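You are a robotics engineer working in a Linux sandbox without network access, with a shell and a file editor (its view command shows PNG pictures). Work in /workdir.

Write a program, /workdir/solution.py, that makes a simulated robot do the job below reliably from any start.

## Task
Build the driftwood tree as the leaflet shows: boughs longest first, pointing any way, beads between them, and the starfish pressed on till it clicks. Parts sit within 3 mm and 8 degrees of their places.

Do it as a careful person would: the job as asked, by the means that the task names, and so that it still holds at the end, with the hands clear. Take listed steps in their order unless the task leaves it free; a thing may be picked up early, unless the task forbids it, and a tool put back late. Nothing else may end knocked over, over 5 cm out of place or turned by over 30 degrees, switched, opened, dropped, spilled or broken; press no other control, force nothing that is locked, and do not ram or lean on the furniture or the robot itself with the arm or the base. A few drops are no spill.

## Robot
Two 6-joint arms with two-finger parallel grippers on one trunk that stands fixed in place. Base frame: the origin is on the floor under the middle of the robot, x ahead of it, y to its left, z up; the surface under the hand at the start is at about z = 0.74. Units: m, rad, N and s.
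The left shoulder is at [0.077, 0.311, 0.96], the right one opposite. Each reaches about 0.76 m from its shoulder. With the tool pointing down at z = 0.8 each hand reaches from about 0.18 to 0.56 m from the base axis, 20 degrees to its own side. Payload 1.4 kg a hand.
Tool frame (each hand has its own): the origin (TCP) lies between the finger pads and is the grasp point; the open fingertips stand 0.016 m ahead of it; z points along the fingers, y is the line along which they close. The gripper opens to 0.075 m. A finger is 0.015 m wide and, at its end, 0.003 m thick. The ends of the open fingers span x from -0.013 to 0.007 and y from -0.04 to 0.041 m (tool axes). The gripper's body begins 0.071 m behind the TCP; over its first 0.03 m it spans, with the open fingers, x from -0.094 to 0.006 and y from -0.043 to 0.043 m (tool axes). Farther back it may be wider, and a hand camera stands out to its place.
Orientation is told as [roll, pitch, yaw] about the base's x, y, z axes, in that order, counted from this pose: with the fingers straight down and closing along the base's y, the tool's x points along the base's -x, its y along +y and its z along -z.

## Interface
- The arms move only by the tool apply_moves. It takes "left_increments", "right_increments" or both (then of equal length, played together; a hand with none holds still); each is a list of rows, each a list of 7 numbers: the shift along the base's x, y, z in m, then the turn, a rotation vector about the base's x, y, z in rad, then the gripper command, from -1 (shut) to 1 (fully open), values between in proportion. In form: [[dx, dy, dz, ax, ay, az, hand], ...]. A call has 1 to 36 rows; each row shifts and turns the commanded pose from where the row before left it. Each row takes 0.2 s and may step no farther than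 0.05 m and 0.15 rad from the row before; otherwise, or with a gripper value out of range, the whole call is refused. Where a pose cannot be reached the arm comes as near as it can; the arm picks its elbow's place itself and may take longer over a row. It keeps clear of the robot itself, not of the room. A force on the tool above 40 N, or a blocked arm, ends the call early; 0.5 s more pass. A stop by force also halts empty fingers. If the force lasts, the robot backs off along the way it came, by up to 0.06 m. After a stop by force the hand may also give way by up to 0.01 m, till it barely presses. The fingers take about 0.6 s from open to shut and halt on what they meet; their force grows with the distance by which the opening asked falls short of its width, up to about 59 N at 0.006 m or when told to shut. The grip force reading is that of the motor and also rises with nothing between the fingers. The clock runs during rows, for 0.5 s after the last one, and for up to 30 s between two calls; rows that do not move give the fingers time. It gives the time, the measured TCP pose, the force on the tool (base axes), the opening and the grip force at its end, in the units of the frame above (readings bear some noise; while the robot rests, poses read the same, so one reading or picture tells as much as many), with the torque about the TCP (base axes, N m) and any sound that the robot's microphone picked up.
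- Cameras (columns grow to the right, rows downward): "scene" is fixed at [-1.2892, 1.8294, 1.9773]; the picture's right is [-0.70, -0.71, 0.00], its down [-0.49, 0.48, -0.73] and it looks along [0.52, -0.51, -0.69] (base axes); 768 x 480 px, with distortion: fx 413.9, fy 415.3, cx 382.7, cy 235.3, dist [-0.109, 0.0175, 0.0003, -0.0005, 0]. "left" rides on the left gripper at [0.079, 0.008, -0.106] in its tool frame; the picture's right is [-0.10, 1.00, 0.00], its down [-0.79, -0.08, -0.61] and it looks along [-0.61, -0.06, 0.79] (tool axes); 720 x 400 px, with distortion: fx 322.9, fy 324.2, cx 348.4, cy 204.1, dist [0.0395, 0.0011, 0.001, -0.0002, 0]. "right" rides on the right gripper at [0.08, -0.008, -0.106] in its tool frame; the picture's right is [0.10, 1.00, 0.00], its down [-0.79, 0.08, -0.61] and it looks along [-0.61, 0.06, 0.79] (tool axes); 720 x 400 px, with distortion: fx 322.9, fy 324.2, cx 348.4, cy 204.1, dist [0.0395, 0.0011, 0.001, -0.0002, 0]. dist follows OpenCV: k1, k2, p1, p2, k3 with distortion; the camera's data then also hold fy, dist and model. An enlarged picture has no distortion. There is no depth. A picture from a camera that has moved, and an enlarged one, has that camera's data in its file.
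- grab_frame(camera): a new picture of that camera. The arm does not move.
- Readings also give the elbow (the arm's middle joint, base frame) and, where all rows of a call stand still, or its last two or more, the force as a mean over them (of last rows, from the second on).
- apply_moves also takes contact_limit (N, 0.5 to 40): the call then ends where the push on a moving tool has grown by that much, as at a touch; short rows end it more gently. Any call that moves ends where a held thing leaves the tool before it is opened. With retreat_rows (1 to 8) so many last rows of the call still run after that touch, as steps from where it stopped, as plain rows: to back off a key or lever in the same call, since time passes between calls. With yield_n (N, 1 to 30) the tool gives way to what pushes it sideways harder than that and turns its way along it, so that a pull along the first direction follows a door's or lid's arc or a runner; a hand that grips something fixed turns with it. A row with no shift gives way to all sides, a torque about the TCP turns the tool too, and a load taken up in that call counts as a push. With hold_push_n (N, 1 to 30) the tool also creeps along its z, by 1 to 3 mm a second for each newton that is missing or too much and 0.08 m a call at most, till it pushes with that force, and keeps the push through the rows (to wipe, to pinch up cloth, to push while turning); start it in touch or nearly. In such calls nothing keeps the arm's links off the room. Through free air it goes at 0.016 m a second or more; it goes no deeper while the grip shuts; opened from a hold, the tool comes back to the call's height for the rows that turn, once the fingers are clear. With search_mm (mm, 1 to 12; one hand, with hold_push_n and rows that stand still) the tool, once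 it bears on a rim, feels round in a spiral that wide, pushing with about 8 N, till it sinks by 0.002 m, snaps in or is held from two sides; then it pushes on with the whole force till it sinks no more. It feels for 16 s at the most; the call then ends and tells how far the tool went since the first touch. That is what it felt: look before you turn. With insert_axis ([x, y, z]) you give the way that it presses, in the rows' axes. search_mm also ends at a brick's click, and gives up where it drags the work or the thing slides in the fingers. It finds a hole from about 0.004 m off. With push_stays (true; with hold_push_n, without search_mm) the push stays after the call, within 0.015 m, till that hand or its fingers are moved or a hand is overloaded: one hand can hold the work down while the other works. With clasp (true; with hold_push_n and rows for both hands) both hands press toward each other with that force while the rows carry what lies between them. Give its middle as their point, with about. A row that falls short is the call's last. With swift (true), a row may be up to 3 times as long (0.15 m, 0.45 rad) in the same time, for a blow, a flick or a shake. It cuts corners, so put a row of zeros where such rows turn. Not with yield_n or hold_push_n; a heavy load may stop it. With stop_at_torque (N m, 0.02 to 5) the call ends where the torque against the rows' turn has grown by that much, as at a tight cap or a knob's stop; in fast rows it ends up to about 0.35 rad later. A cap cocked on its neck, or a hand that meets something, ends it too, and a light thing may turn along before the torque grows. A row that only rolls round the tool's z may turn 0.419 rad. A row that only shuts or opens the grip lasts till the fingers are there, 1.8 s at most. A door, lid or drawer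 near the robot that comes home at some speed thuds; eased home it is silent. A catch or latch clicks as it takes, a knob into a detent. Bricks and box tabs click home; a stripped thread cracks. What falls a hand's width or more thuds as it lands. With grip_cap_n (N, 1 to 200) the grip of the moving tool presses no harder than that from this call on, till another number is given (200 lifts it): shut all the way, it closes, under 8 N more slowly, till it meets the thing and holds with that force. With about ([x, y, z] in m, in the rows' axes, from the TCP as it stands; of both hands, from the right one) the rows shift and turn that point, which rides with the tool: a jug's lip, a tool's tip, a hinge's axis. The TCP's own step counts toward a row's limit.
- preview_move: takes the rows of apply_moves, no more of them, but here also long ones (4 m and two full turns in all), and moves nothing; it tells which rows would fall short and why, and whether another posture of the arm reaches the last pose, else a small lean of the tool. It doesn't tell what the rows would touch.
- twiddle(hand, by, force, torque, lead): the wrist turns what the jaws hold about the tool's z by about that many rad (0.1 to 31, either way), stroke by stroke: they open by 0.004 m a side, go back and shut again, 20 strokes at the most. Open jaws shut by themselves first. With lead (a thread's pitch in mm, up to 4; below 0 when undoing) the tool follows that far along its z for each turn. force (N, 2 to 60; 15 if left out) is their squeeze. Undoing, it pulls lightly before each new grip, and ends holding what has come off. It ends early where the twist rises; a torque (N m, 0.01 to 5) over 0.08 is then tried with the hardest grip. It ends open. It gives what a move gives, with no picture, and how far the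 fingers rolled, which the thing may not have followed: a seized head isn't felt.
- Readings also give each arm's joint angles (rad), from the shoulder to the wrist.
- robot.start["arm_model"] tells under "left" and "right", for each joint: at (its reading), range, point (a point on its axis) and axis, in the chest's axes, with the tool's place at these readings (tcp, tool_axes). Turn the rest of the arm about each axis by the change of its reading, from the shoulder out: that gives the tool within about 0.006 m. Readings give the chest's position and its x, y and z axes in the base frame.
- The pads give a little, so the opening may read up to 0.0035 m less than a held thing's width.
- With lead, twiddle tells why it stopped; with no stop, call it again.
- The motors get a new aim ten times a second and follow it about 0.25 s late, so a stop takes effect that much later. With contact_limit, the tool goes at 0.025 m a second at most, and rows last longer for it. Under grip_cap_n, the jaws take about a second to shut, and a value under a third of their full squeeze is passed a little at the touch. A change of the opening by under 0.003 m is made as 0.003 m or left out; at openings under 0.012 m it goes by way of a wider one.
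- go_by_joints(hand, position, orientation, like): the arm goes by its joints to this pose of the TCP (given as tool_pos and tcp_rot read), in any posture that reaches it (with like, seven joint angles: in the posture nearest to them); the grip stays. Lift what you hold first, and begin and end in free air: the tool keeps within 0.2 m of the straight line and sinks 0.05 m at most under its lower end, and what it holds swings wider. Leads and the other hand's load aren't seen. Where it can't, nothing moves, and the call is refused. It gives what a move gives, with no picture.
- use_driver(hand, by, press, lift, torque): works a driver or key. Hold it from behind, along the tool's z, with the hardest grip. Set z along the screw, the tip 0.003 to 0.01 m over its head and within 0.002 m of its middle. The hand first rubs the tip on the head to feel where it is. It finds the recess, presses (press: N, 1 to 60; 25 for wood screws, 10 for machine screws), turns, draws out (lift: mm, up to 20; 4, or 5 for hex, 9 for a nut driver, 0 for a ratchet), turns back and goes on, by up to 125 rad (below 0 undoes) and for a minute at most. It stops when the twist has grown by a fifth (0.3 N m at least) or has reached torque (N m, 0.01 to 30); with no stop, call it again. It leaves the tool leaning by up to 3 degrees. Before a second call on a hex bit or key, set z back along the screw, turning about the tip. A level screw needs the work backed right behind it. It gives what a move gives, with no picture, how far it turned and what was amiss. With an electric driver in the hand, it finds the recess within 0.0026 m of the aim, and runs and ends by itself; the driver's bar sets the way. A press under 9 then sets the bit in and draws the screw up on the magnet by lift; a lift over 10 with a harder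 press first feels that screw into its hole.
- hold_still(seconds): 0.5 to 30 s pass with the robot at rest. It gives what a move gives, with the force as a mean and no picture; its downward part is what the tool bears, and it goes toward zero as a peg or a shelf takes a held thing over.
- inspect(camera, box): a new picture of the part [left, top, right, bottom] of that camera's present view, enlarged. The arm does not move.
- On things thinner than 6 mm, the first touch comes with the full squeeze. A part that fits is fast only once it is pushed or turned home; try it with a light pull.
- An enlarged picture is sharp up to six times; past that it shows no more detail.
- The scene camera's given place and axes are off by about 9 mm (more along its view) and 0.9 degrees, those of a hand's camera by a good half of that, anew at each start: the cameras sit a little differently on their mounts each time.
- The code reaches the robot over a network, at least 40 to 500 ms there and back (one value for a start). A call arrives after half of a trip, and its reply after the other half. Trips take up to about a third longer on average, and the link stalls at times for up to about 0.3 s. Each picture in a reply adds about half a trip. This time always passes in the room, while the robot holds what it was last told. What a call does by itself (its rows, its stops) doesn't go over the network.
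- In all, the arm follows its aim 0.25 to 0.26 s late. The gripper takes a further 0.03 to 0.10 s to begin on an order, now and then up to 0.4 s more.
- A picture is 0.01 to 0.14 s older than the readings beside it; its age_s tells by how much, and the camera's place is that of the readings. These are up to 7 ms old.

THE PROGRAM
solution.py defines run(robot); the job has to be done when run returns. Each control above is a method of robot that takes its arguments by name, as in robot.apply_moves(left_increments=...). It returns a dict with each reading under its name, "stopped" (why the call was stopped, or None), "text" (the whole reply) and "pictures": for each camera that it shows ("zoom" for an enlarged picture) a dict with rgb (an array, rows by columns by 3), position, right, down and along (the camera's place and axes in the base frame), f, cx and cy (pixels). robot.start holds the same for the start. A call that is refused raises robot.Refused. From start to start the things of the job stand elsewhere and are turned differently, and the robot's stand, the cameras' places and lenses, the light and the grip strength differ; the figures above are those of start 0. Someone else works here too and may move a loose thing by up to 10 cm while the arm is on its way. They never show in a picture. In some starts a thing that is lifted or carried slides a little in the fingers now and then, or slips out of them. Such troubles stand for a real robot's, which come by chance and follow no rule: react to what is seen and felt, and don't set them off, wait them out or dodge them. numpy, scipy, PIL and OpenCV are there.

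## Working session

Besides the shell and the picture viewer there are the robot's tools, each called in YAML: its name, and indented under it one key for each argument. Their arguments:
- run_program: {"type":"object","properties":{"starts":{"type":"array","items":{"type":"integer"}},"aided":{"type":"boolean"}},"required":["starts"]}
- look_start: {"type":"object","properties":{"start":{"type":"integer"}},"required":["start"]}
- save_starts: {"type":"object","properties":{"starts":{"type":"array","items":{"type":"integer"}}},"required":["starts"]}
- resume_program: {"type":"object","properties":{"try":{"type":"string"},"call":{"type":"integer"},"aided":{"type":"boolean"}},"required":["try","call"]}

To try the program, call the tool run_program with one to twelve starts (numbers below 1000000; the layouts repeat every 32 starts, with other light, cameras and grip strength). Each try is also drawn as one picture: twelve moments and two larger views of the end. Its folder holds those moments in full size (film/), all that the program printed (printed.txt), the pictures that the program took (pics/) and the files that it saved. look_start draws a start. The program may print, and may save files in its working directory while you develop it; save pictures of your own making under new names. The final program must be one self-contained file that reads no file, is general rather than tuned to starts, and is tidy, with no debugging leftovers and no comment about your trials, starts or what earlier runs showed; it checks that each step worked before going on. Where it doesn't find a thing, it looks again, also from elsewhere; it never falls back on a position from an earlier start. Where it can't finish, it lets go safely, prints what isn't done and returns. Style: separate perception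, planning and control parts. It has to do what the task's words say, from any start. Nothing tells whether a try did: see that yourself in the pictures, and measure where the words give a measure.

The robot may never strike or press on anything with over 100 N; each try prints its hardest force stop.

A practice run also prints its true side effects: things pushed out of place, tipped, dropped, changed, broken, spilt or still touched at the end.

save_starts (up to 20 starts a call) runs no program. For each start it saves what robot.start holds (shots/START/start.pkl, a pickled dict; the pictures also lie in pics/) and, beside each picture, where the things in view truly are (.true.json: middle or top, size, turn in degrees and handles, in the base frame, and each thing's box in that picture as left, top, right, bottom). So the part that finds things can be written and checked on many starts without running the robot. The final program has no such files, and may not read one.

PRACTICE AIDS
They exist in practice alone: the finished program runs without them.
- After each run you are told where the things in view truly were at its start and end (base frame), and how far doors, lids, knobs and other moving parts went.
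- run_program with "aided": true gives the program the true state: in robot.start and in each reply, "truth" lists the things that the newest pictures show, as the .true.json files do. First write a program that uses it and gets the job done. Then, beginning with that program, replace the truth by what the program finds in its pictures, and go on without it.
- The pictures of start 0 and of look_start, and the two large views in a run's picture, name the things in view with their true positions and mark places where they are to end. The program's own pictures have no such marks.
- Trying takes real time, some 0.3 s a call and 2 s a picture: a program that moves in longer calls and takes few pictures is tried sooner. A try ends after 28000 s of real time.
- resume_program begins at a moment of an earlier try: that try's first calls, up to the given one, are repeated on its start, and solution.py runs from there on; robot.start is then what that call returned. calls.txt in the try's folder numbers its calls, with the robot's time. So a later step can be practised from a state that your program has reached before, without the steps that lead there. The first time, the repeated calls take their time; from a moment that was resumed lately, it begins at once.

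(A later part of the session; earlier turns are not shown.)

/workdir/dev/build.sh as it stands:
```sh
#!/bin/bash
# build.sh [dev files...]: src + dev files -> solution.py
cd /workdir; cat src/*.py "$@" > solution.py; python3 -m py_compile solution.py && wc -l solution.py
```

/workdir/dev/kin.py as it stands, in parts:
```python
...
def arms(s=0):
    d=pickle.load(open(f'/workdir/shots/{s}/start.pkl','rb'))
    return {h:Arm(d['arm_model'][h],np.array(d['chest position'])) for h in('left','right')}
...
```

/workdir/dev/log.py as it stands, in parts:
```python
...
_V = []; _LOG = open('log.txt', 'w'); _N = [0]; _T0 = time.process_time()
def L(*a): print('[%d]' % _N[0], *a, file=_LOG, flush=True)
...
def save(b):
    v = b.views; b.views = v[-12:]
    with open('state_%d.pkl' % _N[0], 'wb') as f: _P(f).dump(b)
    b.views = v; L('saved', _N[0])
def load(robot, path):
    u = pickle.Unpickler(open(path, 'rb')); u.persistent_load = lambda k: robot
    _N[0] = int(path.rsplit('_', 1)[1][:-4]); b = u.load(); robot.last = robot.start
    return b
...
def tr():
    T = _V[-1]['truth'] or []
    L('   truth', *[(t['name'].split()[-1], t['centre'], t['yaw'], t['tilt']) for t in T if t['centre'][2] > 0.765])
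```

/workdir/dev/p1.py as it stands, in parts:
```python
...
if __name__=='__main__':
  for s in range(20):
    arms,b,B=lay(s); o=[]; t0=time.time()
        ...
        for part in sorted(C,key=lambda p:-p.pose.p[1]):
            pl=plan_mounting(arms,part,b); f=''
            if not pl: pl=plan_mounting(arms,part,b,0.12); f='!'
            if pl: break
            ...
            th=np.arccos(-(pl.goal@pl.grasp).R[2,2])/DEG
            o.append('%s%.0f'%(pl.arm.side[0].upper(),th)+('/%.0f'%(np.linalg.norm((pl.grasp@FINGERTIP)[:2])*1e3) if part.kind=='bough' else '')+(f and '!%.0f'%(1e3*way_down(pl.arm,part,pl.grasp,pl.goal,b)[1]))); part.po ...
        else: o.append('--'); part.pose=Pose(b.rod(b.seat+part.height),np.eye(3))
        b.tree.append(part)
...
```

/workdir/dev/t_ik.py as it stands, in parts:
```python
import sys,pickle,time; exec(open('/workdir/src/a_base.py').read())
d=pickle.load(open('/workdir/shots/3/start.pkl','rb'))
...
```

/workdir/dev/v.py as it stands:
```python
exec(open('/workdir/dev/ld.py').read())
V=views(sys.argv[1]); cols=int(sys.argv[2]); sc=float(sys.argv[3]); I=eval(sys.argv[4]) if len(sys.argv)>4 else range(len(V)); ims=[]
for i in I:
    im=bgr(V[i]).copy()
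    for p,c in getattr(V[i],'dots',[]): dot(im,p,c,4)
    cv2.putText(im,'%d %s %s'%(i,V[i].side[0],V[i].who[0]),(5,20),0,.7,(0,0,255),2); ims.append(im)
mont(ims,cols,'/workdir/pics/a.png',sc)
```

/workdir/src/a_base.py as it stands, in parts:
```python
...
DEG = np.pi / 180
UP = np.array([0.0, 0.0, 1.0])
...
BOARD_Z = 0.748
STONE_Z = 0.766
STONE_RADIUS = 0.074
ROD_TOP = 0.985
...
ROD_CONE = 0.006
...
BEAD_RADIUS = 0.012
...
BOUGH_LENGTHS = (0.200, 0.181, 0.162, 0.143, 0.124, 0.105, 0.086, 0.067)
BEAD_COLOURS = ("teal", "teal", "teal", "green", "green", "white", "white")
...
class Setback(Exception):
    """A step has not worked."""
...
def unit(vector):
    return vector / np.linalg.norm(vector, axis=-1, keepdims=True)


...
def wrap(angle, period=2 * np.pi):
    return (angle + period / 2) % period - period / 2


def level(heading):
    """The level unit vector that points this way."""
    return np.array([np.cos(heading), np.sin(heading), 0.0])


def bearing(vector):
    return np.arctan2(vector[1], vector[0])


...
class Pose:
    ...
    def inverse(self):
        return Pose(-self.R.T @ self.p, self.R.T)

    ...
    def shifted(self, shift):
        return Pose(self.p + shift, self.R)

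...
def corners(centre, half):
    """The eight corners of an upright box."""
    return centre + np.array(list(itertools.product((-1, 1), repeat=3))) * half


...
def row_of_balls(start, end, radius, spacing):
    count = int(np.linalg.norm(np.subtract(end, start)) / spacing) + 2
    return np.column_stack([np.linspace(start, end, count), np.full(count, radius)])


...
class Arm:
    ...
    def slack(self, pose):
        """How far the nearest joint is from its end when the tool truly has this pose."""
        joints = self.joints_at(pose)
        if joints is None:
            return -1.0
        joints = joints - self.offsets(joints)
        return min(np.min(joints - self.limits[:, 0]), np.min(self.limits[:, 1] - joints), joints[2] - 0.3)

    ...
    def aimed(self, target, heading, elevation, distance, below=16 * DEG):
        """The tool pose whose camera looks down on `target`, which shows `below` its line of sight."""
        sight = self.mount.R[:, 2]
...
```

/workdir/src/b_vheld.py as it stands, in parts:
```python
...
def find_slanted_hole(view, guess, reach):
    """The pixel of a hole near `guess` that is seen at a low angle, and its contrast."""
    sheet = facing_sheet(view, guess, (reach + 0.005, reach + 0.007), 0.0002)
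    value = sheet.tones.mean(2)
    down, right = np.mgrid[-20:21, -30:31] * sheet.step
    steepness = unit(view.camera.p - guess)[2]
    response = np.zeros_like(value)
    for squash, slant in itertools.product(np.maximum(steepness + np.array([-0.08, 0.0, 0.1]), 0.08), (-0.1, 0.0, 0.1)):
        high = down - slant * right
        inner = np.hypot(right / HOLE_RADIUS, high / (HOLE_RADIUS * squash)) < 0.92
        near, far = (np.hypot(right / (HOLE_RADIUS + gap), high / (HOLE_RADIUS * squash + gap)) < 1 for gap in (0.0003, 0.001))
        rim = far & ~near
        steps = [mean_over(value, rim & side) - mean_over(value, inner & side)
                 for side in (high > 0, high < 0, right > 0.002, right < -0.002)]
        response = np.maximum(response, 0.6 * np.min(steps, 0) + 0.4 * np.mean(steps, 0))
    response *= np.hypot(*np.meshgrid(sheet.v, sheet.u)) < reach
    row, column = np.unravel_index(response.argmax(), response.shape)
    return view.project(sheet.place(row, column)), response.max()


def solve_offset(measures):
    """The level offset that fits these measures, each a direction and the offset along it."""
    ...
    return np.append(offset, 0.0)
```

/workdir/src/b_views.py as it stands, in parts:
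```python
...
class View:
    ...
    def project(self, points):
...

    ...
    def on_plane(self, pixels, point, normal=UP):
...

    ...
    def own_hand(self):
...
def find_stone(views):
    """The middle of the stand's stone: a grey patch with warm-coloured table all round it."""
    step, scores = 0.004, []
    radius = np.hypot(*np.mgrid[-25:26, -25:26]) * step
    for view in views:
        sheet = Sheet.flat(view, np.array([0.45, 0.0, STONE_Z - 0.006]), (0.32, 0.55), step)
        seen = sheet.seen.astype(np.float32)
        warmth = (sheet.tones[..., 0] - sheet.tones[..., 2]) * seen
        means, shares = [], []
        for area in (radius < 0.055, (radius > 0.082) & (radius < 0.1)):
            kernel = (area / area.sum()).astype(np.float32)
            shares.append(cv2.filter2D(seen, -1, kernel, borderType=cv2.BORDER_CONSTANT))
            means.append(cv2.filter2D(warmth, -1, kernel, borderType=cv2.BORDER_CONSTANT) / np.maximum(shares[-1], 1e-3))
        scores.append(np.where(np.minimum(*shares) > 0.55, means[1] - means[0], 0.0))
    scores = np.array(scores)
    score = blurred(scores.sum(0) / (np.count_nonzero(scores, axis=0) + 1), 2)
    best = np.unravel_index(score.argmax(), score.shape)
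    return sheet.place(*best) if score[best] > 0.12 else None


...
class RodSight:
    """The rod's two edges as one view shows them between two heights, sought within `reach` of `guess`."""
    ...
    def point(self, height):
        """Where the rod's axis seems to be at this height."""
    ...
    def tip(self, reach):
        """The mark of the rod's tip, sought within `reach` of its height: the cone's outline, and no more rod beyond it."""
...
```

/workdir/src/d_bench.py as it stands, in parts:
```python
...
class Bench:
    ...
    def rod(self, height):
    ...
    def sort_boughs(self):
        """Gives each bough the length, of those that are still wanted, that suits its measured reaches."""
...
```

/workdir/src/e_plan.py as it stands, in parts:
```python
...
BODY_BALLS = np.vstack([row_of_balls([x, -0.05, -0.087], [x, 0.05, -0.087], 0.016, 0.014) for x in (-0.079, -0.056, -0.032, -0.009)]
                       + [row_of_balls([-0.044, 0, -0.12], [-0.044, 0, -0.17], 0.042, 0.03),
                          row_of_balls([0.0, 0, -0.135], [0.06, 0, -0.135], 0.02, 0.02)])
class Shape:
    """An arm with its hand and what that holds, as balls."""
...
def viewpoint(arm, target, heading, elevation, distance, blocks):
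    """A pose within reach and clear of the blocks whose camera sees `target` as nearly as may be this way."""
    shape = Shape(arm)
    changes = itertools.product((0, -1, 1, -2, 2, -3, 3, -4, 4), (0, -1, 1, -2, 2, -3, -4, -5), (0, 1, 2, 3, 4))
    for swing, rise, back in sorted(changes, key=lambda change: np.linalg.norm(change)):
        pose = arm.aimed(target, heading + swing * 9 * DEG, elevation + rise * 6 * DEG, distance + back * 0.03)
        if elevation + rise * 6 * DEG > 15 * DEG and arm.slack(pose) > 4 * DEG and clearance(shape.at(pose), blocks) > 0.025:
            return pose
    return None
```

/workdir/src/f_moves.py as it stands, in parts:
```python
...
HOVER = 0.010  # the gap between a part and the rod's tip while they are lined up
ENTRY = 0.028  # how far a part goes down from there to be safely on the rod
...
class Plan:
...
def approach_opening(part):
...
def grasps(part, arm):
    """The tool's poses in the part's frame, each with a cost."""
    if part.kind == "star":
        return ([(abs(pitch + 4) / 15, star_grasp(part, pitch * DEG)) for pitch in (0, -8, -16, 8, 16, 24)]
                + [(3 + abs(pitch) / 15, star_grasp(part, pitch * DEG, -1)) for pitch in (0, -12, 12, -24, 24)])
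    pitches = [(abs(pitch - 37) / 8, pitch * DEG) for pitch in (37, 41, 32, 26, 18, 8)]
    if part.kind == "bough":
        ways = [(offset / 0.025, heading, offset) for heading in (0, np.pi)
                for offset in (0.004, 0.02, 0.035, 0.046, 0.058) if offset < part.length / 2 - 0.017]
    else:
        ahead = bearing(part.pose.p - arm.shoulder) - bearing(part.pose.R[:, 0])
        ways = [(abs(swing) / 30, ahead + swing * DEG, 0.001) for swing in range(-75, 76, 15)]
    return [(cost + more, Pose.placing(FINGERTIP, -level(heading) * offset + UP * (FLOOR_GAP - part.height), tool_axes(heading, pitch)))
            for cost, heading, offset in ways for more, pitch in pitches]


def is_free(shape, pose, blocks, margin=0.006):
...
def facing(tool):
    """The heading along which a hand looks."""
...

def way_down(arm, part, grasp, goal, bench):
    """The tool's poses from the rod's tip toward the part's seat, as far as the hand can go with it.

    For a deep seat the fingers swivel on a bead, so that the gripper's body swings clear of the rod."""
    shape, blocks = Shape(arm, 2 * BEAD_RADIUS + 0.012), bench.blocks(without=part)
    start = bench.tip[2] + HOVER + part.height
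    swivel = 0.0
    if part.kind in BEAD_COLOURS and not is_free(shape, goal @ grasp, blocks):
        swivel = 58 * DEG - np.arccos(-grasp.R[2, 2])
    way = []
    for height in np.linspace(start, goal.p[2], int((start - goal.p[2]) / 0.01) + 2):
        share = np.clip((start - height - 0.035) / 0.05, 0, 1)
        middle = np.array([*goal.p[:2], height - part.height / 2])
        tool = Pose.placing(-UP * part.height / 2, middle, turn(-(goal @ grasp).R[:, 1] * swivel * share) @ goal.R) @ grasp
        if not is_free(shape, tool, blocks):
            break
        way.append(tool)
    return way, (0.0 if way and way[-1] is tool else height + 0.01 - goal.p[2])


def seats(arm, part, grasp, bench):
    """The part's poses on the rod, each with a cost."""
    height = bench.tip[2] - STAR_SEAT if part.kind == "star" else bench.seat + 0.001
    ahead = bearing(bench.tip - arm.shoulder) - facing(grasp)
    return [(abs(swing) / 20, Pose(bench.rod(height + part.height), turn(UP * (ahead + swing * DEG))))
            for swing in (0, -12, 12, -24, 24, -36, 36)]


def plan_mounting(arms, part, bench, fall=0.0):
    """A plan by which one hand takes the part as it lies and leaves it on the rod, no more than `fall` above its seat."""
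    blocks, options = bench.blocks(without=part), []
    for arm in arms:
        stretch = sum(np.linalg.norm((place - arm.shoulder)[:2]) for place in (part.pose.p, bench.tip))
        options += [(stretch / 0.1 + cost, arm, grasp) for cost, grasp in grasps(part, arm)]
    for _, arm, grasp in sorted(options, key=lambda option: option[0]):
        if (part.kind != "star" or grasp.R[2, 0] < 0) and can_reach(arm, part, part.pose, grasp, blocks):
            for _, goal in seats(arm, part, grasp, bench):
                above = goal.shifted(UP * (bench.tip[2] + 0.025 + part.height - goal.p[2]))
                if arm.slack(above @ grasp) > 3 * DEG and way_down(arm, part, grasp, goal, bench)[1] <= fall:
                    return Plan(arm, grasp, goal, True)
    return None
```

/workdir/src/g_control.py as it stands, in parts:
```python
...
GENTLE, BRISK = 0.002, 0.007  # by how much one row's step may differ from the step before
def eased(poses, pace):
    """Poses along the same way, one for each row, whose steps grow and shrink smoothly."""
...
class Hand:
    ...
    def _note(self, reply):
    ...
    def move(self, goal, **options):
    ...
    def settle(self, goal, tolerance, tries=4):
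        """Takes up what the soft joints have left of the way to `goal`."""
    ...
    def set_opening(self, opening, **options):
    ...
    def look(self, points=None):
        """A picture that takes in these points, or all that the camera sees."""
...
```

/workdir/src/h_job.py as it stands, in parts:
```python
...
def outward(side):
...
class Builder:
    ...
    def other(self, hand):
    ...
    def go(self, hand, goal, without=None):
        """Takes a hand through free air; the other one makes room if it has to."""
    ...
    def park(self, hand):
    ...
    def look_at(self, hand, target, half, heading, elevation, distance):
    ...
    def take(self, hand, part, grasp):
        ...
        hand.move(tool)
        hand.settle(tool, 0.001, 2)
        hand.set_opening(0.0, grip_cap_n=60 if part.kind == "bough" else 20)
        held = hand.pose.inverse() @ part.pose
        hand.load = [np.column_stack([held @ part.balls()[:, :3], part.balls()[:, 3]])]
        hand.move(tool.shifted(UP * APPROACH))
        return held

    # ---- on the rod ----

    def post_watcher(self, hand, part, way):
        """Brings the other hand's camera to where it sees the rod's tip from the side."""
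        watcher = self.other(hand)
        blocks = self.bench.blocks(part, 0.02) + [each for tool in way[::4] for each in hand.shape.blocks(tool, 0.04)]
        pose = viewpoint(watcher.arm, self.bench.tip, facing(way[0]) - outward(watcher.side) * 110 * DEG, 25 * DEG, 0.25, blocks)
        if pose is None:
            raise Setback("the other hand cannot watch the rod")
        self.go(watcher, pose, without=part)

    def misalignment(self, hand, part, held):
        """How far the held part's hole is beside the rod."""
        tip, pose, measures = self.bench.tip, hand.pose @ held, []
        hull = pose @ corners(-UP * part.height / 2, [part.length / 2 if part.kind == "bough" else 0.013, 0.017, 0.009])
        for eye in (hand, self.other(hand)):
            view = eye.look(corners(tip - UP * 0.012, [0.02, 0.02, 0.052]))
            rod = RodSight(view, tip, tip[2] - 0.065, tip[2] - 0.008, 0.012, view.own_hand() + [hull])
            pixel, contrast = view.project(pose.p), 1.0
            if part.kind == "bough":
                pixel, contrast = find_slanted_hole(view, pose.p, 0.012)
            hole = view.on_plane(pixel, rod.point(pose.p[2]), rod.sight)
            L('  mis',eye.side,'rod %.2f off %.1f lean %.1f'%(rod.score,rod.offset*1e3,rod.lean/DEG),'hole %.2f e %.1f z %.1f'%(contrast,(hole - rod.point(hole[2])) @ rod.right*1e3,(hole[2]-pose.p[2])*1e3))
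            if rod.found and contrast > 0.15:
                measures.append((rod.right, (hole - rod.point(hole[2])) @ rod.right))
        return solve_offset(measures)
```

View /workdir/pics/a.png

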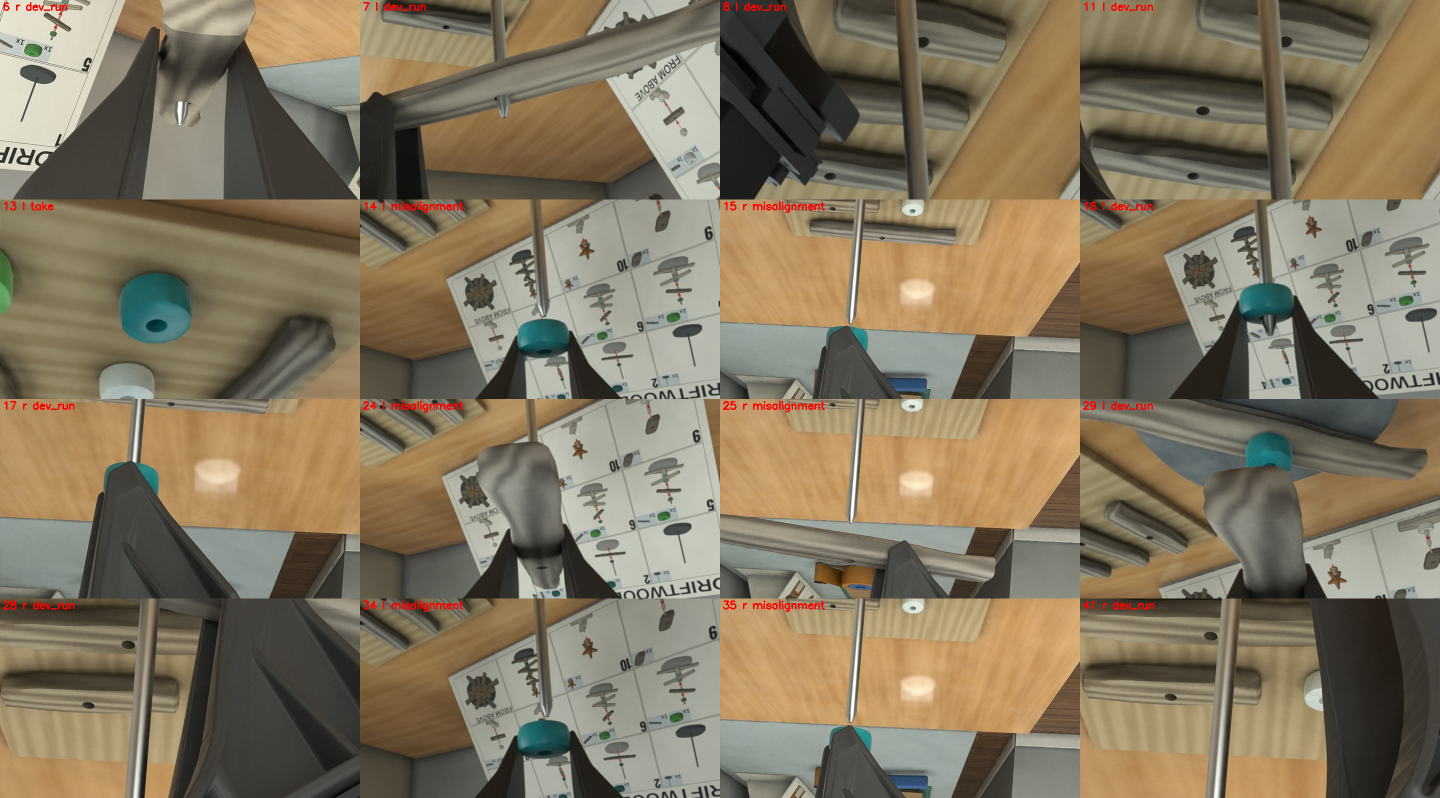

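```bash
cd /workdir
python3 - <<'E'
p='src/a_base.py'; s=open(p).read()
s=s.replace("STONE_Z = 0.766","STONE_Z = 0.770")
open(p,'w').write(s)
p='src/b_views.py'; s=open(p).read()
s=s.replace("STONE_Z - 0.006","STONE_Z - 0.01")
open(p,'w').write(s)
p='src/e_plan.py'; s=open(p).read()
s=s.replace('''                       + [row_of_balls([-0.044, 0, -0.12]''','''                       + [row_of_balls([-0.09, -0.04, -0.075], [-0.09, 0.04, -0.075], 0.004, 0.007),
                          row_of_balls([-0.044, 0, -0.12]''')
s=s.replace('''        pose = arm.aimed(target, heading + swing * 9 * DEG, elevation + rise * 6 * DEG, distance + back * 0.03)
        if elevation + rise * 6 * DEG > 15 * DEG and arm.slack''','''        steepness = abs(elevation) + rise * 6 * DEG
        pose = arm.aimed(target, heading + swing * 9 * DEG, np.copysign(steepness, elevation), distance + back * 0.03)
        if steepness > 15 * DEG and arm.slack''')
open(p,'w').write(s)
p='src/f_moves.py'; s=open(p).read()
i=s.index('def way_down('); j=s.index('def seats(')
s=s[:i]+'''def free_fall(arm, part, grasp, goal, bench):
    """How far above its seat a part has to be let go, because the gripper's body comes down on the rod."""
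    shape, blocks = Shape(arm, 2 * BEAD_RADIUS + 0.012), bench.blocks(without=part)
    start = bench.tip[2] + 2 * HOVER + part.height - goal.p[2]
    lowest = np.inf
    for rise in np.linspace(start, 0, int(start / 0.006) + 2):
        if not is_free(shape, (goal @ grasp).shifted(UP * rise), blocks, 0.008):
            break
        lowest = rise
    return lowest


'''+s[j:]
s=s.replace("(0.004, 0.02, 0.035, 0.046, 0.058)","(0.004, 0.02, 0.032, 0.043, 0.054, 0.064)")
s=s.replace('''            for _, goal in seats(arm, part, grasp, bench):
                above = goal.shifted(UP * (bench.tip[2] + 0.025 + part.height - goal.p[2]))
                if arm.slack(above @ grasp) > 3 * DEG and way_down(arm, part, grasp, goal, bench)[1] <= fall:
                    return Plan(arm, grasp, goal, True)
''','''            for _, goal in seats(arm, part, grasp, bench):
                if free_fall(arm, part, grasp, goal, bench) <= fall:
                    return Plan(arm, grasp, goal, True)
''')
open(p,'w').write(s)
p='dev/p1.py'; s=open(p).read()
s=s.replace("pl=plan_mounting(arms,part,b); f=''","pl=plan_mounting(arms,part,b,0 if part.kind not in BEAD_COLOURS else max(.905-b.seat,0)); f=''").replace("way_down(pl.arm,part,pl.grasp,pl.goal,b)[1]","free_fall(pl.arm,part,pl.grasp,pl.goal,b)").replace("part,b,0.12)","part,b,0.03)")
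s=s.replace("; part.pose=pl.goal\n","""
            hov=(pl.goal@pl.grasp).shifted(UP*(ROD_TOP+HOVER+part.height-pl.goal.p[2])); w=arms[1-arms.index(pl.arm)]; bl=b.blocks(part,.02)+[x for z in (0,.1,.2) for x in Shape(pl.arm).blocks(hov.shifted(-UP*min(z,hov.p[2]-(pl.goal@pl.grasp).p[2])),.04)]
            for dh in (110,65):
                g=viewpoint(w,b.tip,facing(hov)-outward(w.side)*dh*DEG,-22*DEG,.26,bl)
                if g is None: W.append((dh,0,0,0)); continue
                c=(g@w.mount).p; e=b.tip-c; W.append((dh,abs(wrap(bearing(e)-facing(hov)))/DEG,np.arcsin(unit(e)[2])/DEG,np.linalg.norm(e)*100))
            part.pose=pl.goal
""").replace("  for s in range(20):","  W=[]\n  for s in range(0,20,2):")
s+="""  W=np.array(W)
  for dh in (110,65): print(dh,np.percentile(W[W[:,0]==dh,1:],[0,5,25,50,75,100],axis=0).T.round())
"""
open(p,'w').write(s)
E
python3 dev/p1.py
```

```text
0 [0.49 0.14] R41/32 L37 L37/43 L37 L37/43 L37 L37/43 L37 R41/32 L37 L37/4 L37 L32/4 L37 L37/4 -- 6s
2 [ 0.51 -0.  ] R37/43 L37 L37/43 L37 L37/43 R37 R37/43 L37 R41/4 R37 L37/4 L37 R32/4 L37 L37/4 -- 7s
4 [0.46 0.08] R37/43 L37 L37/43 L37 L37/43 R37 R37/43 L37 R41/4 R37 L37/4 L37 L37/4 L37 L37/4 R90 8s
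6 [0.48 0.14] R37/43 L37 L37/43 L37 L37/43 L37 L37/43 L37 R41/20 L37 L37/4 L37 L37/4 L37 L37/4 L90 6s
8 [0.43 0.05] R37/43 L37 L37/43 L37 L37/43 R37 R37/43 L37 R41/4 R37 L37/4 L37 R37/4 L37 L37/4 R90 9s
10 [0.5  0.14] R37/54 L37 L37/43 L37 L37/43 L37 L37/43 L37 R41/43 L37 L37/4 L37 L37/4 L37 L37/4 R90 5s
12 [0.48 0.09] R37/43 L37 L37/43 L37 L37/43 R41 R37/43 L37 R41/4 R41 L37/4 L37 L37/20 L37 L37/4 L98 7s
14 [0.4  0.21] L37/43 L37 L37/43 L37 L37/43 L37 L37/43 L37 L41/4 L37 L37/4 L37 L32/4 L37 L37/4 R90 8s
16 [0.5  0.14] R41/32 L37 L37/43 L37 L37/43 L37 L37/43 L37 R41/32 L37 L37/4 L37 L37/4 L37 -- L90 5s
18 [0.5  0.06] R37/43 L37 L37/43 L37 L37/43 R41 R37/43 L37 R41/4 R41 L37/4 L37 R37/4 L37 L37/4 R90 6s
110 [[  0. 110. 110. 110. 110. 110.]
 [  0.  16.  22.  22.  22.  22.]
 [  0.  26.  26.  29.  29.  29.]]
65 [[  0.  65.  65.  65.  74. 101.]
 [  0.  16.  16.  22.  22.  22.]
 [  0.  29.  29.  29.  29.  32.]]
```

```bash
cd /workdir && python3 - <<'E'
p='src/b_vheld.py'; s=open(p).read()
s=s.replace("steepness = unit(view.camera.p - guess)[2]","steepness = abs(unit(view.camera.p - guess)[2])")
open(p,'w').write(s)
p='src/h_job.py'; s=open(p).read()
s=s[:s.index('    # ---- on the rod ----')]+'''    # ---- on the rod ----

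    def watch(self, hand, part, swing):
        """Brings the other hand's camera to where it looks up at the held part and the rod's tip."""
        watcher = self.other(hand)
        blocks = self.bench.blocks(part, 0.02) + hand.shape.blocks(hand.pose, 0.04)
        pose = viewpoint(watcher.arm, self.bench.tip, facing(hand.pose) - outward(watcher.side) * swing, -22 * DEG, 0.26, blocks)
        if pose is None:
            raise Setback("the other hand cannot watch the rod")
        self.go(watcher, pose, without=part)

    def gauge(self, eye, hand, part, held):
        """One camera's measure of how far the held part's hole is beside the rod: a direction and the offset along it."""
        tip, pose = self.bench.tip, hand.pose @ held
        hull = pose @ corners(-UP * part.height / 2, [part.length / 2 if part.kind == "bough" else 0.013, 0.017, 0.009])
        low = max(tip[2] - (0.12 if eye is hand and part.kind == "bough" else 0.05), self.bench.seat + 0.003)
        view = eye.look(np.vstack([corners(pose.p, [0.02, 0.02, 0.02]), corners(self.bench.rod(low), [0.02, 0.02, 0])]))
        rod = RodSight(view, tip, low, tip[2] - ROD_CONE, 0.012, view.own_hand() + [hull] * (eye is hand))
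        guess = pose.p if eye is hand else pose @ (-UP * part.height)
        if eye is hand and part.kind != "bough":
            pixel, contrast = view.project(guess), 1.0
        else:
            pixel, contrast = find_slanted_hole(view, guess, 0.012)
        hole = view.on_plane(pixel, rod.point(guess[2]), rod.sight)
        _V[-1]['dots']=[(pixel,(0,0,255)),(view.project(rod.point(tip[2])),(255,0,0))]
        L('  mis',eye.side,'rod %.2f off %.1f lean %.1f'%(rod.score,rod.offset*1e3,rod.lean/DEG),'hole %.2f e %.1f z %.1f'%(contrast,(hole - rod.point(hole[2])) @ rod.right*1e3,(hole[2]-guess[2])*1e3))
        return [(rod.right, (hole - rod.point(hole[2])) @ rod.right)] if rod.found and contrast > 0.12 else []

    def line_up(self, hand, part, held):
        """Moves the held part till its hole is over the rod's tip."""
        watcher, height = self.other(hand), hand.pose.p[2]
        self.watch(hand, part, 100 * DEG)
        for _ in range(4):
            measures = self.gauge(hand, hand, part, held) + self.gauge(watcher, hand, part, held)
            offset = solve_offset(measures)
            L('offset',offset*1e3); tr()
            goal = Pose(np.append((hand.pose.p - offset)[:2], height), hand.pose.R)
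            if np.linalg.norm(offset) < 0.0012:
                return goal
            hand.move(goal)
            hand.settle(goal, 0.0006, 3)
        raise Setback("the hole cannot be lined up with the rod")

    def thread(self, hand, part, held, goal):
        bench, grasp = self.bench, held.inverse()
        hover = Pose(bench.rod(bench.tip[2] + HOVER + part.height), goal.R) @ grasp
        self.go(hand, hover.shifted(UP * HOVER), without=part)
        hand.move(hover)
        hand.settle(hover, 0.0015)
        start = self.line_up(hand, part, held)
        if not hand.move(start.shifted(-UP * ENTRY), contact_limit=6, pace=GENTLE / 2):
            raise Setback("the part does not go on the rod")
        L('entry',(hand.pose.p-start.p)*1e3)
        self.park(self.other(hand))
        fall = free_fall(hand.arm, part, grasp, goal, bench)
        end = Pose(np.append(start.p[:2], (goal @ grasp).p[2] + fall), start.R)
        if end.p[2] < hand.pose.p[2] - 0.002:
            ok=hand.move(end, contact_limit=8)
            L('down',ok,fall,(hand.pose.p-end.p)*1e3)
        hand.set_opening(approach_opening(part))
        hand.load = []
        hand.move(hand.pose.shifted(UP * 0.015 - level(facing(start)) * 0.04))
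        part.pose = goal
        bench.parts.remove(part)
        bench.tree.append(part)
'''
open(p,'w').write(s)
p='src/f_moves.py'; s=open(p).read()
s=s.replace("bench.seat + 0.001","bench.seat + 0.003")
open(p,'w').write(s)
E
cat > dev/e9.py <<'E'

def dev_run(robot):
    b=load(robot,'/workdir/runs/012_start0/state_54.pkl'); bench=b.bench; arms=[h.arm for h in b.hands.values()]
    for i in range(15):
        C=[bench.sort_boughs()[BOUGH_LENGTHS[i//2]]] if i%2==0 else sorted([p for p in bench.parts if p.kind==BEAD_COLOURS[i//2]],key=lambda p:-p.pose.p[1])
        part=C[0]; pl=plan_mounting(arms,part,bench,0 if i%2==0 else max(.905-bench.seat,0)); h=b.hands[pl.arm.side]; w=b.other(h); L('plan',part.kind,h.side,pl.grasp.p,pl.goal.p)
        held=b.take(h,part,pl.grasp); b.thread(h,part,held,pl.goal)
        b.look_at(h,bench.rod(bench.seat+.01),[.03,.03,.035],facing(h.pose),28*DEG,0.22); tr()
        if i in (3,14): save(b)
E
dev/build.sh dev/e9.py dev/log.py; sed -i "s/if t\['centre'\]\[2\] > 0.765\])/if t['centre'][2] > 0.765 and (t['centre'][2] >= max(u['centre'][2] for u in T if 'stand' not in u['name']) or 'stand' in t['name'] and t['tilt'])])/" dev/log.py; dev/build.sh dev/e9.py dev/log.py
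```

```text
1501 solution.py
1501 solution.py
```

resume_program:
  try: "012_start0"
  call: 54
  aided: true

```text
start 0: the program ran to its end; ended at 113 s after 18 calls; force stops 0; side effects: none; picture: runs/016_start0/film.png
truly, at the start (base frame, m): driftwood bough middle [0.532, -0.185, 0.755], turned 5.0 degrees; teal glass bead middle [0.513, 0.291, 0.754], turned -92.0 degrees; driftwood bough middle [0.524, 0.464, 0.755], turned -4.0 degrees; teal glass bead middle [0.454, -0.132, 0.754], turned -87.0 degrees; driftwood bough middle [0.547, 0.348, 0.755], turned -1.0 degrees; teal glass bead middle [0.432, 0.41, 0.754], turned -92.0 degrees; driftwood bough middle [0.562, -0.068, 0.755], turned 5.0 degrees; green glass bead middle [0.441, -0.075, 0.754], turned -87.0 degrees; driftwood bough middle [0.574, -0.125, 0.755], turned 1.0 degrees; green glass bead middle [0.426, 0.352, 0.754], turned -92.0 degrees; driftwood bough middle [0.577, 0.404, 0.755], turned -1.0 degrees; white glass bead middle [0.487, 0.408, 0.754], turned -92.0 degrees; driftwood bough middle [0.585, -0.009, 0.755], turned 5.0 degrees; white glass bead middle [0.459, 0.289, 0.754], turned -12.0 degrees; driftwood bough middle [0.59, 0.288, 0.755], turned -4.0 degrees; starfish topper middle [0.43, -0.014, 0.756], turned -100.0 degrees
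truly, at the end (base frame, m): driftwood bough middle [0.52, -0.183, 0.755], turned 2.0 degrees; teal glass bead middle [0.513, 0.291, 0.754], turned -92.0 degrees; driftwood bough middle [0.524, 0.464, 0.755], turned -4.0 degrees; driftwood bough middle [0.547, 0.348, 0.755], turned -1.0 degrees; teal glass bead middle [0.432, 0.41, 0.754], turned -92.0 degrees; driftwood bough middle [0.562, -0.068, 0.755], turned 5.0 degrees; green glass bead middle [0.441, -0.075, 0.754], turned -87.0 degrees; driftwood bough middle [0.574, -0.125, 0.755], turned 1.0 degrees; green glass bead middle [0.426, 0.352, 0.754], turned -92.0 degrees; driftwood bough middle [0.577, 0.404, 0.755], turned -1.0 degrees; white glass bead middle [0.487, 0.408, 0.754], turned -92.0 degrees; driftwood bough middle [0.585, -0.009, 0.755], turned 5.0 degrees; white glass bead middle [0.459, 0.289, 0.754], turned -12.0 degrees; driftwood bough middle [0.59, 0.288, 0.755], turned -4.0 degrees; starfish topper middle [0.43, -0.014, 0.756], turned -100.0 degrees; stone tree stand middle [0.508, 0.145, 0.862], turned -90.0 degrees
         ~~~~~~~~^^^^^^^^^^^^^^^^^^^^^
  File "solution.py", line 1418, in thread
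    start = self.line_up(hand, part, held)
  File "solution.py", line 1403, in line_up
    offset = solve_offset(measures)
  File "solution.py", line 286, in solve_offset
    offset = np.linalg.solve(directions.T @ directions + 0.01 * np.eye(2), directions.T @ [value for _, value in measures])
    r = gufunc(a, b, signature=signature)
ValueError: solve: Input operand 1 does not have enough dimensions (has 0, gufunc core with signature (m,m),(m,n)->(m,n) requires 2)
```

```bash
cd /workdir && cut -c1-240 runs/016_start0/log.txt | head -28; python3 dev/v.py 016_start0 4 0.5
```

```text
[54] plan bough right [-0.06   -0.      0.0038] [0.503  0.1552 0.787 ]
[55]  mv r 2 set_opening/take/dev_run/run d [0. 0. 0.] p [0.266, -0.3762, 1.0299] F [1.4, -0.8, 0.5] w 0.0439 0.1
[56]  mv r 20 go/look_at/take d [ 259.   195.5 -194.7] p [0.5246, -0.1828, 0.8378] F [0.4, -0.4, 1.0] w 0.0439 0.1
[57]  pic 0 r look_at/take/dev_run
[58]  mv r 11 go/take/dev_run d [-66.2  -9.5 -17.6] p [0.4591, -0.1912, 0.8163] F [1.4, 1.2, -0.7] w 0.0439 0.1
[59]  pic 1 r take/dev_run/run
[60]  mv r 11 take/dev_run d [ 15.2  -0.6 -36.7] p [0.4726, -0.1909, 0.7818] F [-0.8, 0.6, 0.3] w 0.0439 0.0
[61]  mv r 4 settle/take d [ 0.5 -0.5 -1.5] p [0.4733, -0.191, 0.7808] F [-0.3, 0.1, 0.7] w 0.0439 0.0
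[62]  mv r 9 take/dev_run d [ -0.2  -0.4 -20.4] p [0.4737, -0.1914, 0.7613] F [-0.5, 0.6, 0.4] w 0.0439 0.1
[63]  mv r 3 settle/take d [-0.6  0.  -0.9] p [0.4743, -0.1913, 0.761] F [-0.4, -0.1, 1.1] w 0.0439 0.1
[64]  mv r 3 settle/take d [-1.2 -0.1 -0.6] p [0.473, -0.1916, 0.7595] F [-0.3, 0.3, 0.2] w 0.0439 0.0
[65]  mv r 2 set_opening/take/dev_run/run d [0. 0. 0.] p [0.4731, -0.1914, 0.7594] F [0.0, -0.2, 1.0] w 0.0228 59.1
[66]  mv r 14 take/dev_run d [ 0.1  0.  60.7] p [0.4707, -0.1925, 0.8151] F [0.3, -0.7, -0.8] w 0.0 44.2 stopped in row 13 (right hand): the held thing left the tool; the commanded pose is now the measured one
[67]  mv r 35 go/thread/dev_run d [ -2.8 293.8 201.5] p [0.4678, 0.1003, 1.0185] F [-1.4, -0.1, -0.1] w 0.0 44.9
[68]  mv r 7 thread/dev_run d [  0.2   1.1 -12. ] p [0.4684, 0.1023, 1.001] F [0.4, -0.4, 1.0] w 0.0 44.7
[69]  mv r 5 settle/thread d [-0.4 -0.9  5.5] p [0.4678, 0.1024, 1.0072] F [-0.3, 0.5, -0.6] w 0.0 43.9
[70]  mv l 21 go/watch/line_up d [ 129.  -130.3  -62.1] p [0.4131, 0.2551, 0.9674] F [0.5, 0.7, 0.2] w 0.075 0.1
[71]  pic 2 r gauge/line_up/thread
[71]   mis right rod 0.57 off 1.6 lean -0.3 hole 0.10 e 0.3 z -4.8
[72]  pic 3 l gauge/line_up/thread
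[72]   mis left rod 0.59 off -7.3 lean 0.3 hole 0.07 e 4.3 z -11.5
[72] Traceback (most recent call last):
  File "solution.py", line 1495, in run
    try: (globals().get('dev_run') or _run)(rec)
         ~~~~~~~~~~~~~~~~~~~~~~~~~~~~~~~~~~^^^^^
  File "solution.py", line 1440, in dev_run
    held=b.take(h,part,pl.grasp); b.thread(h,part,held,pl.goal)
                                  ~~~~~~~~^^^^^^^^^^^^^^^^^^^^^
```

View /workdir/pics/a.png

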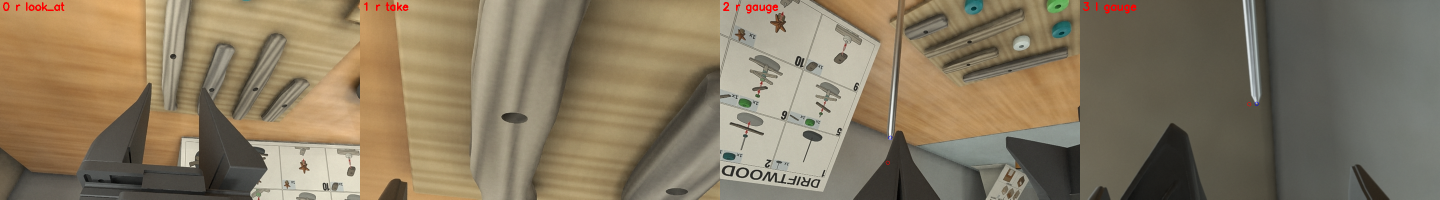

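```bash
cd /workdir && cat > dev/e10.py <<'E'

def dev_run(robot):
    b=load(robot,'/workdir/runs/012_start0/state_54.pkl'); h=b.hands['right']; h._note(robot.start); h.grip=-1
    box=corners(h.pose.p,[.05,.05,.04]); h.look(box); T=lambda: L([(t['centre'],t['yaw'],t['tilt']) for t in _V[-1]['truth'] if t['size'][0]==0.2])
    for i in range(5):
        h.move(h.pose.shifted(UP*0.014)); h.look(corners(h.pose.p,[.05,.05,.04])); T()
    for i in range(2):
        robot.hold_still(seconds=3); h.look(corners(h.pose.p,[.05,.05,.04])); T()
E
dev/build.sh dev/e10.py dev/log.py
```

```text
1500 solution.py
```

resume_program:
  try: "016_start0"
  call: 65
  aided: true

```text
start 0: the program ran to its end; ended at 113 s after 15 calls; force stops 0; side effects: tree bough1 is still touched; picture: runs/017_start0/film.png
truly, at the start (base frame, m): driftwood bough middle [0.532, -0.185, 0.755], turned 5.0 degrees; teal glass bead middle [0.513, 0.291, 0.754], turned -92.0 degrees; driftwood bough middle [0.524, 0.464, 0.755], turned -4.0 degrees; teal glass bead middle [0.454, -0.132, 0.754], turned -87.0 degrees; driftwood bough middle [0.547, 0.348, 0.755], turned -1.0 degrees; teal glass bead middle [0.432, 0.41, 0.754], turned -92.0 degrees; driftwood bough middle [0.562, -0.068, 0.755], turned 5.0 degrees; green glass bead middle [0.441, -0.075, 0.754], turned -87.0 degrees; driftwood bough middle [0.574, -0.125, 0.755], turned 1.0 degrees; green glass bead middle [0.426, 0.352, 0.754], turned -92.0 degrees; driftwood bough middle [0.577, 0.404, 0.755], turned -1.0 degrees; white glass bead middle [0.487, 0.408, 0.754], turned -92.0 degrees; driftwood bough middle [0.585, -0.009, 0.755], turned 5.0 degrees; white glass bead middle [0.459, 0.289,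 0.754], turned -12.0 degrees; driftwood bough middle [0.59, 0.288, 0.755], turned -4.0 degrees; starfish topper middle [0.43, -0.014, 0.756], turned -100.0 degrees
truly, at the end (base frame, m): driftwood bough middle [0.528, -0.186, 0.817], turned 5.0 degrees; teal glass bead middle [0.513, 0.291, 0.754], turned -92.0 degrees; driftwood bough middle [0.524, 0.464, 0.755], turned -4.0 degrees; teal glass bead middle [0.454, -0.132, 0.754], turned -87.0 degrees; driftwood bough middle [0.547, 0.348, 0.755], turned -1.0 degrees; teal glass bead middle [0.432, 0.41, 0.754], turned -92.0 degrees; driftwood bough middle [0.562, -0.068, 0.755], turned 5.0 degrees; green glass bead middle [0.441, -0.075, 0.754], turned -87.0 degrees; driftwood bough middle [0.574, -0.125, 0.755], turned 1.0 degrees; green glass bead middle [0.426, 0.352, 0.754], turned -92.0 degrees; driftwood bough middle [0.577, 0.404, 0.755], turned -1.0 degrees; white glass bead middle [0.487, 0.408, 0.754], turned -92.0 degrees; driftwood bough middle [0.585, -0.009, 0.755], turned 5.0 degrees; white glass bead middle [0.459, 0.289, 0.754], turned -12.0 degrees; driftwood bough middle [0.59, 0.288, 0.755], turned -4.0 degrees; starfish topper middle [0.43, -0.014, 0.756], turned -100.0 degrees
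```

```bash
cd /workdir && grep -v ' pic ' runs/017_start0/log.txt | cut -c1-170; python3 dev/v.py 017_start0 4 0.5
```

```text
[56]  mv r 7 dev_run/run d [ 0.   0.  13.9] p [0.4701, -0.1926, 0.7682] F [1.0, -0.2, -0.8] w 0.0228 59.4
[57] [([0.529, -0.186, 0.763], 5.0, 1)]
[58]  mv r 7 dev_run/run d [ 0.   0.  13.9] p [0.4691, -0.193, 0.7814] F [-0.9, -0.3, -0.5] w 0.0228 59.7
[59] [([0.528, -0.186, 0.776], 5.0, 1)]
[60]  mv r 7 dev_run/run d [ 0.   0.  13.9] p [0.4692, -0.1928, 0.7938] F [-0.4, 0.4, -0.3] w 0.0228 58.8
[61] [([0.528, -0.186, 0.788], 5.0, 1)]
[62]  mv r 7 dev_run/run d [ 0.   0.  13.9] p [0.4691, -0.193, 0.8092] F [-1.1, 0.2, -0.4] w 0.0228 58.5
[63] [([0.528, -0.186, 0.803], 5.0, 1)]
[64]  mv r 7 dev_run/run d [ 0.   0.  13.9] p [0.4689, -0.193, 0.8224] F [0.3, -0.8, -1.0] w 0.0228 59.3
[65] [([0.528, -0.187, 0.816], 5.0, 1)]
[67] [([0.528, -0.186, 0.816], 5.0, 1)]
[69] [([0.528, -0.186, 0.817], 5.0, 1)]
[69] cpu 0.15307429500000003
```

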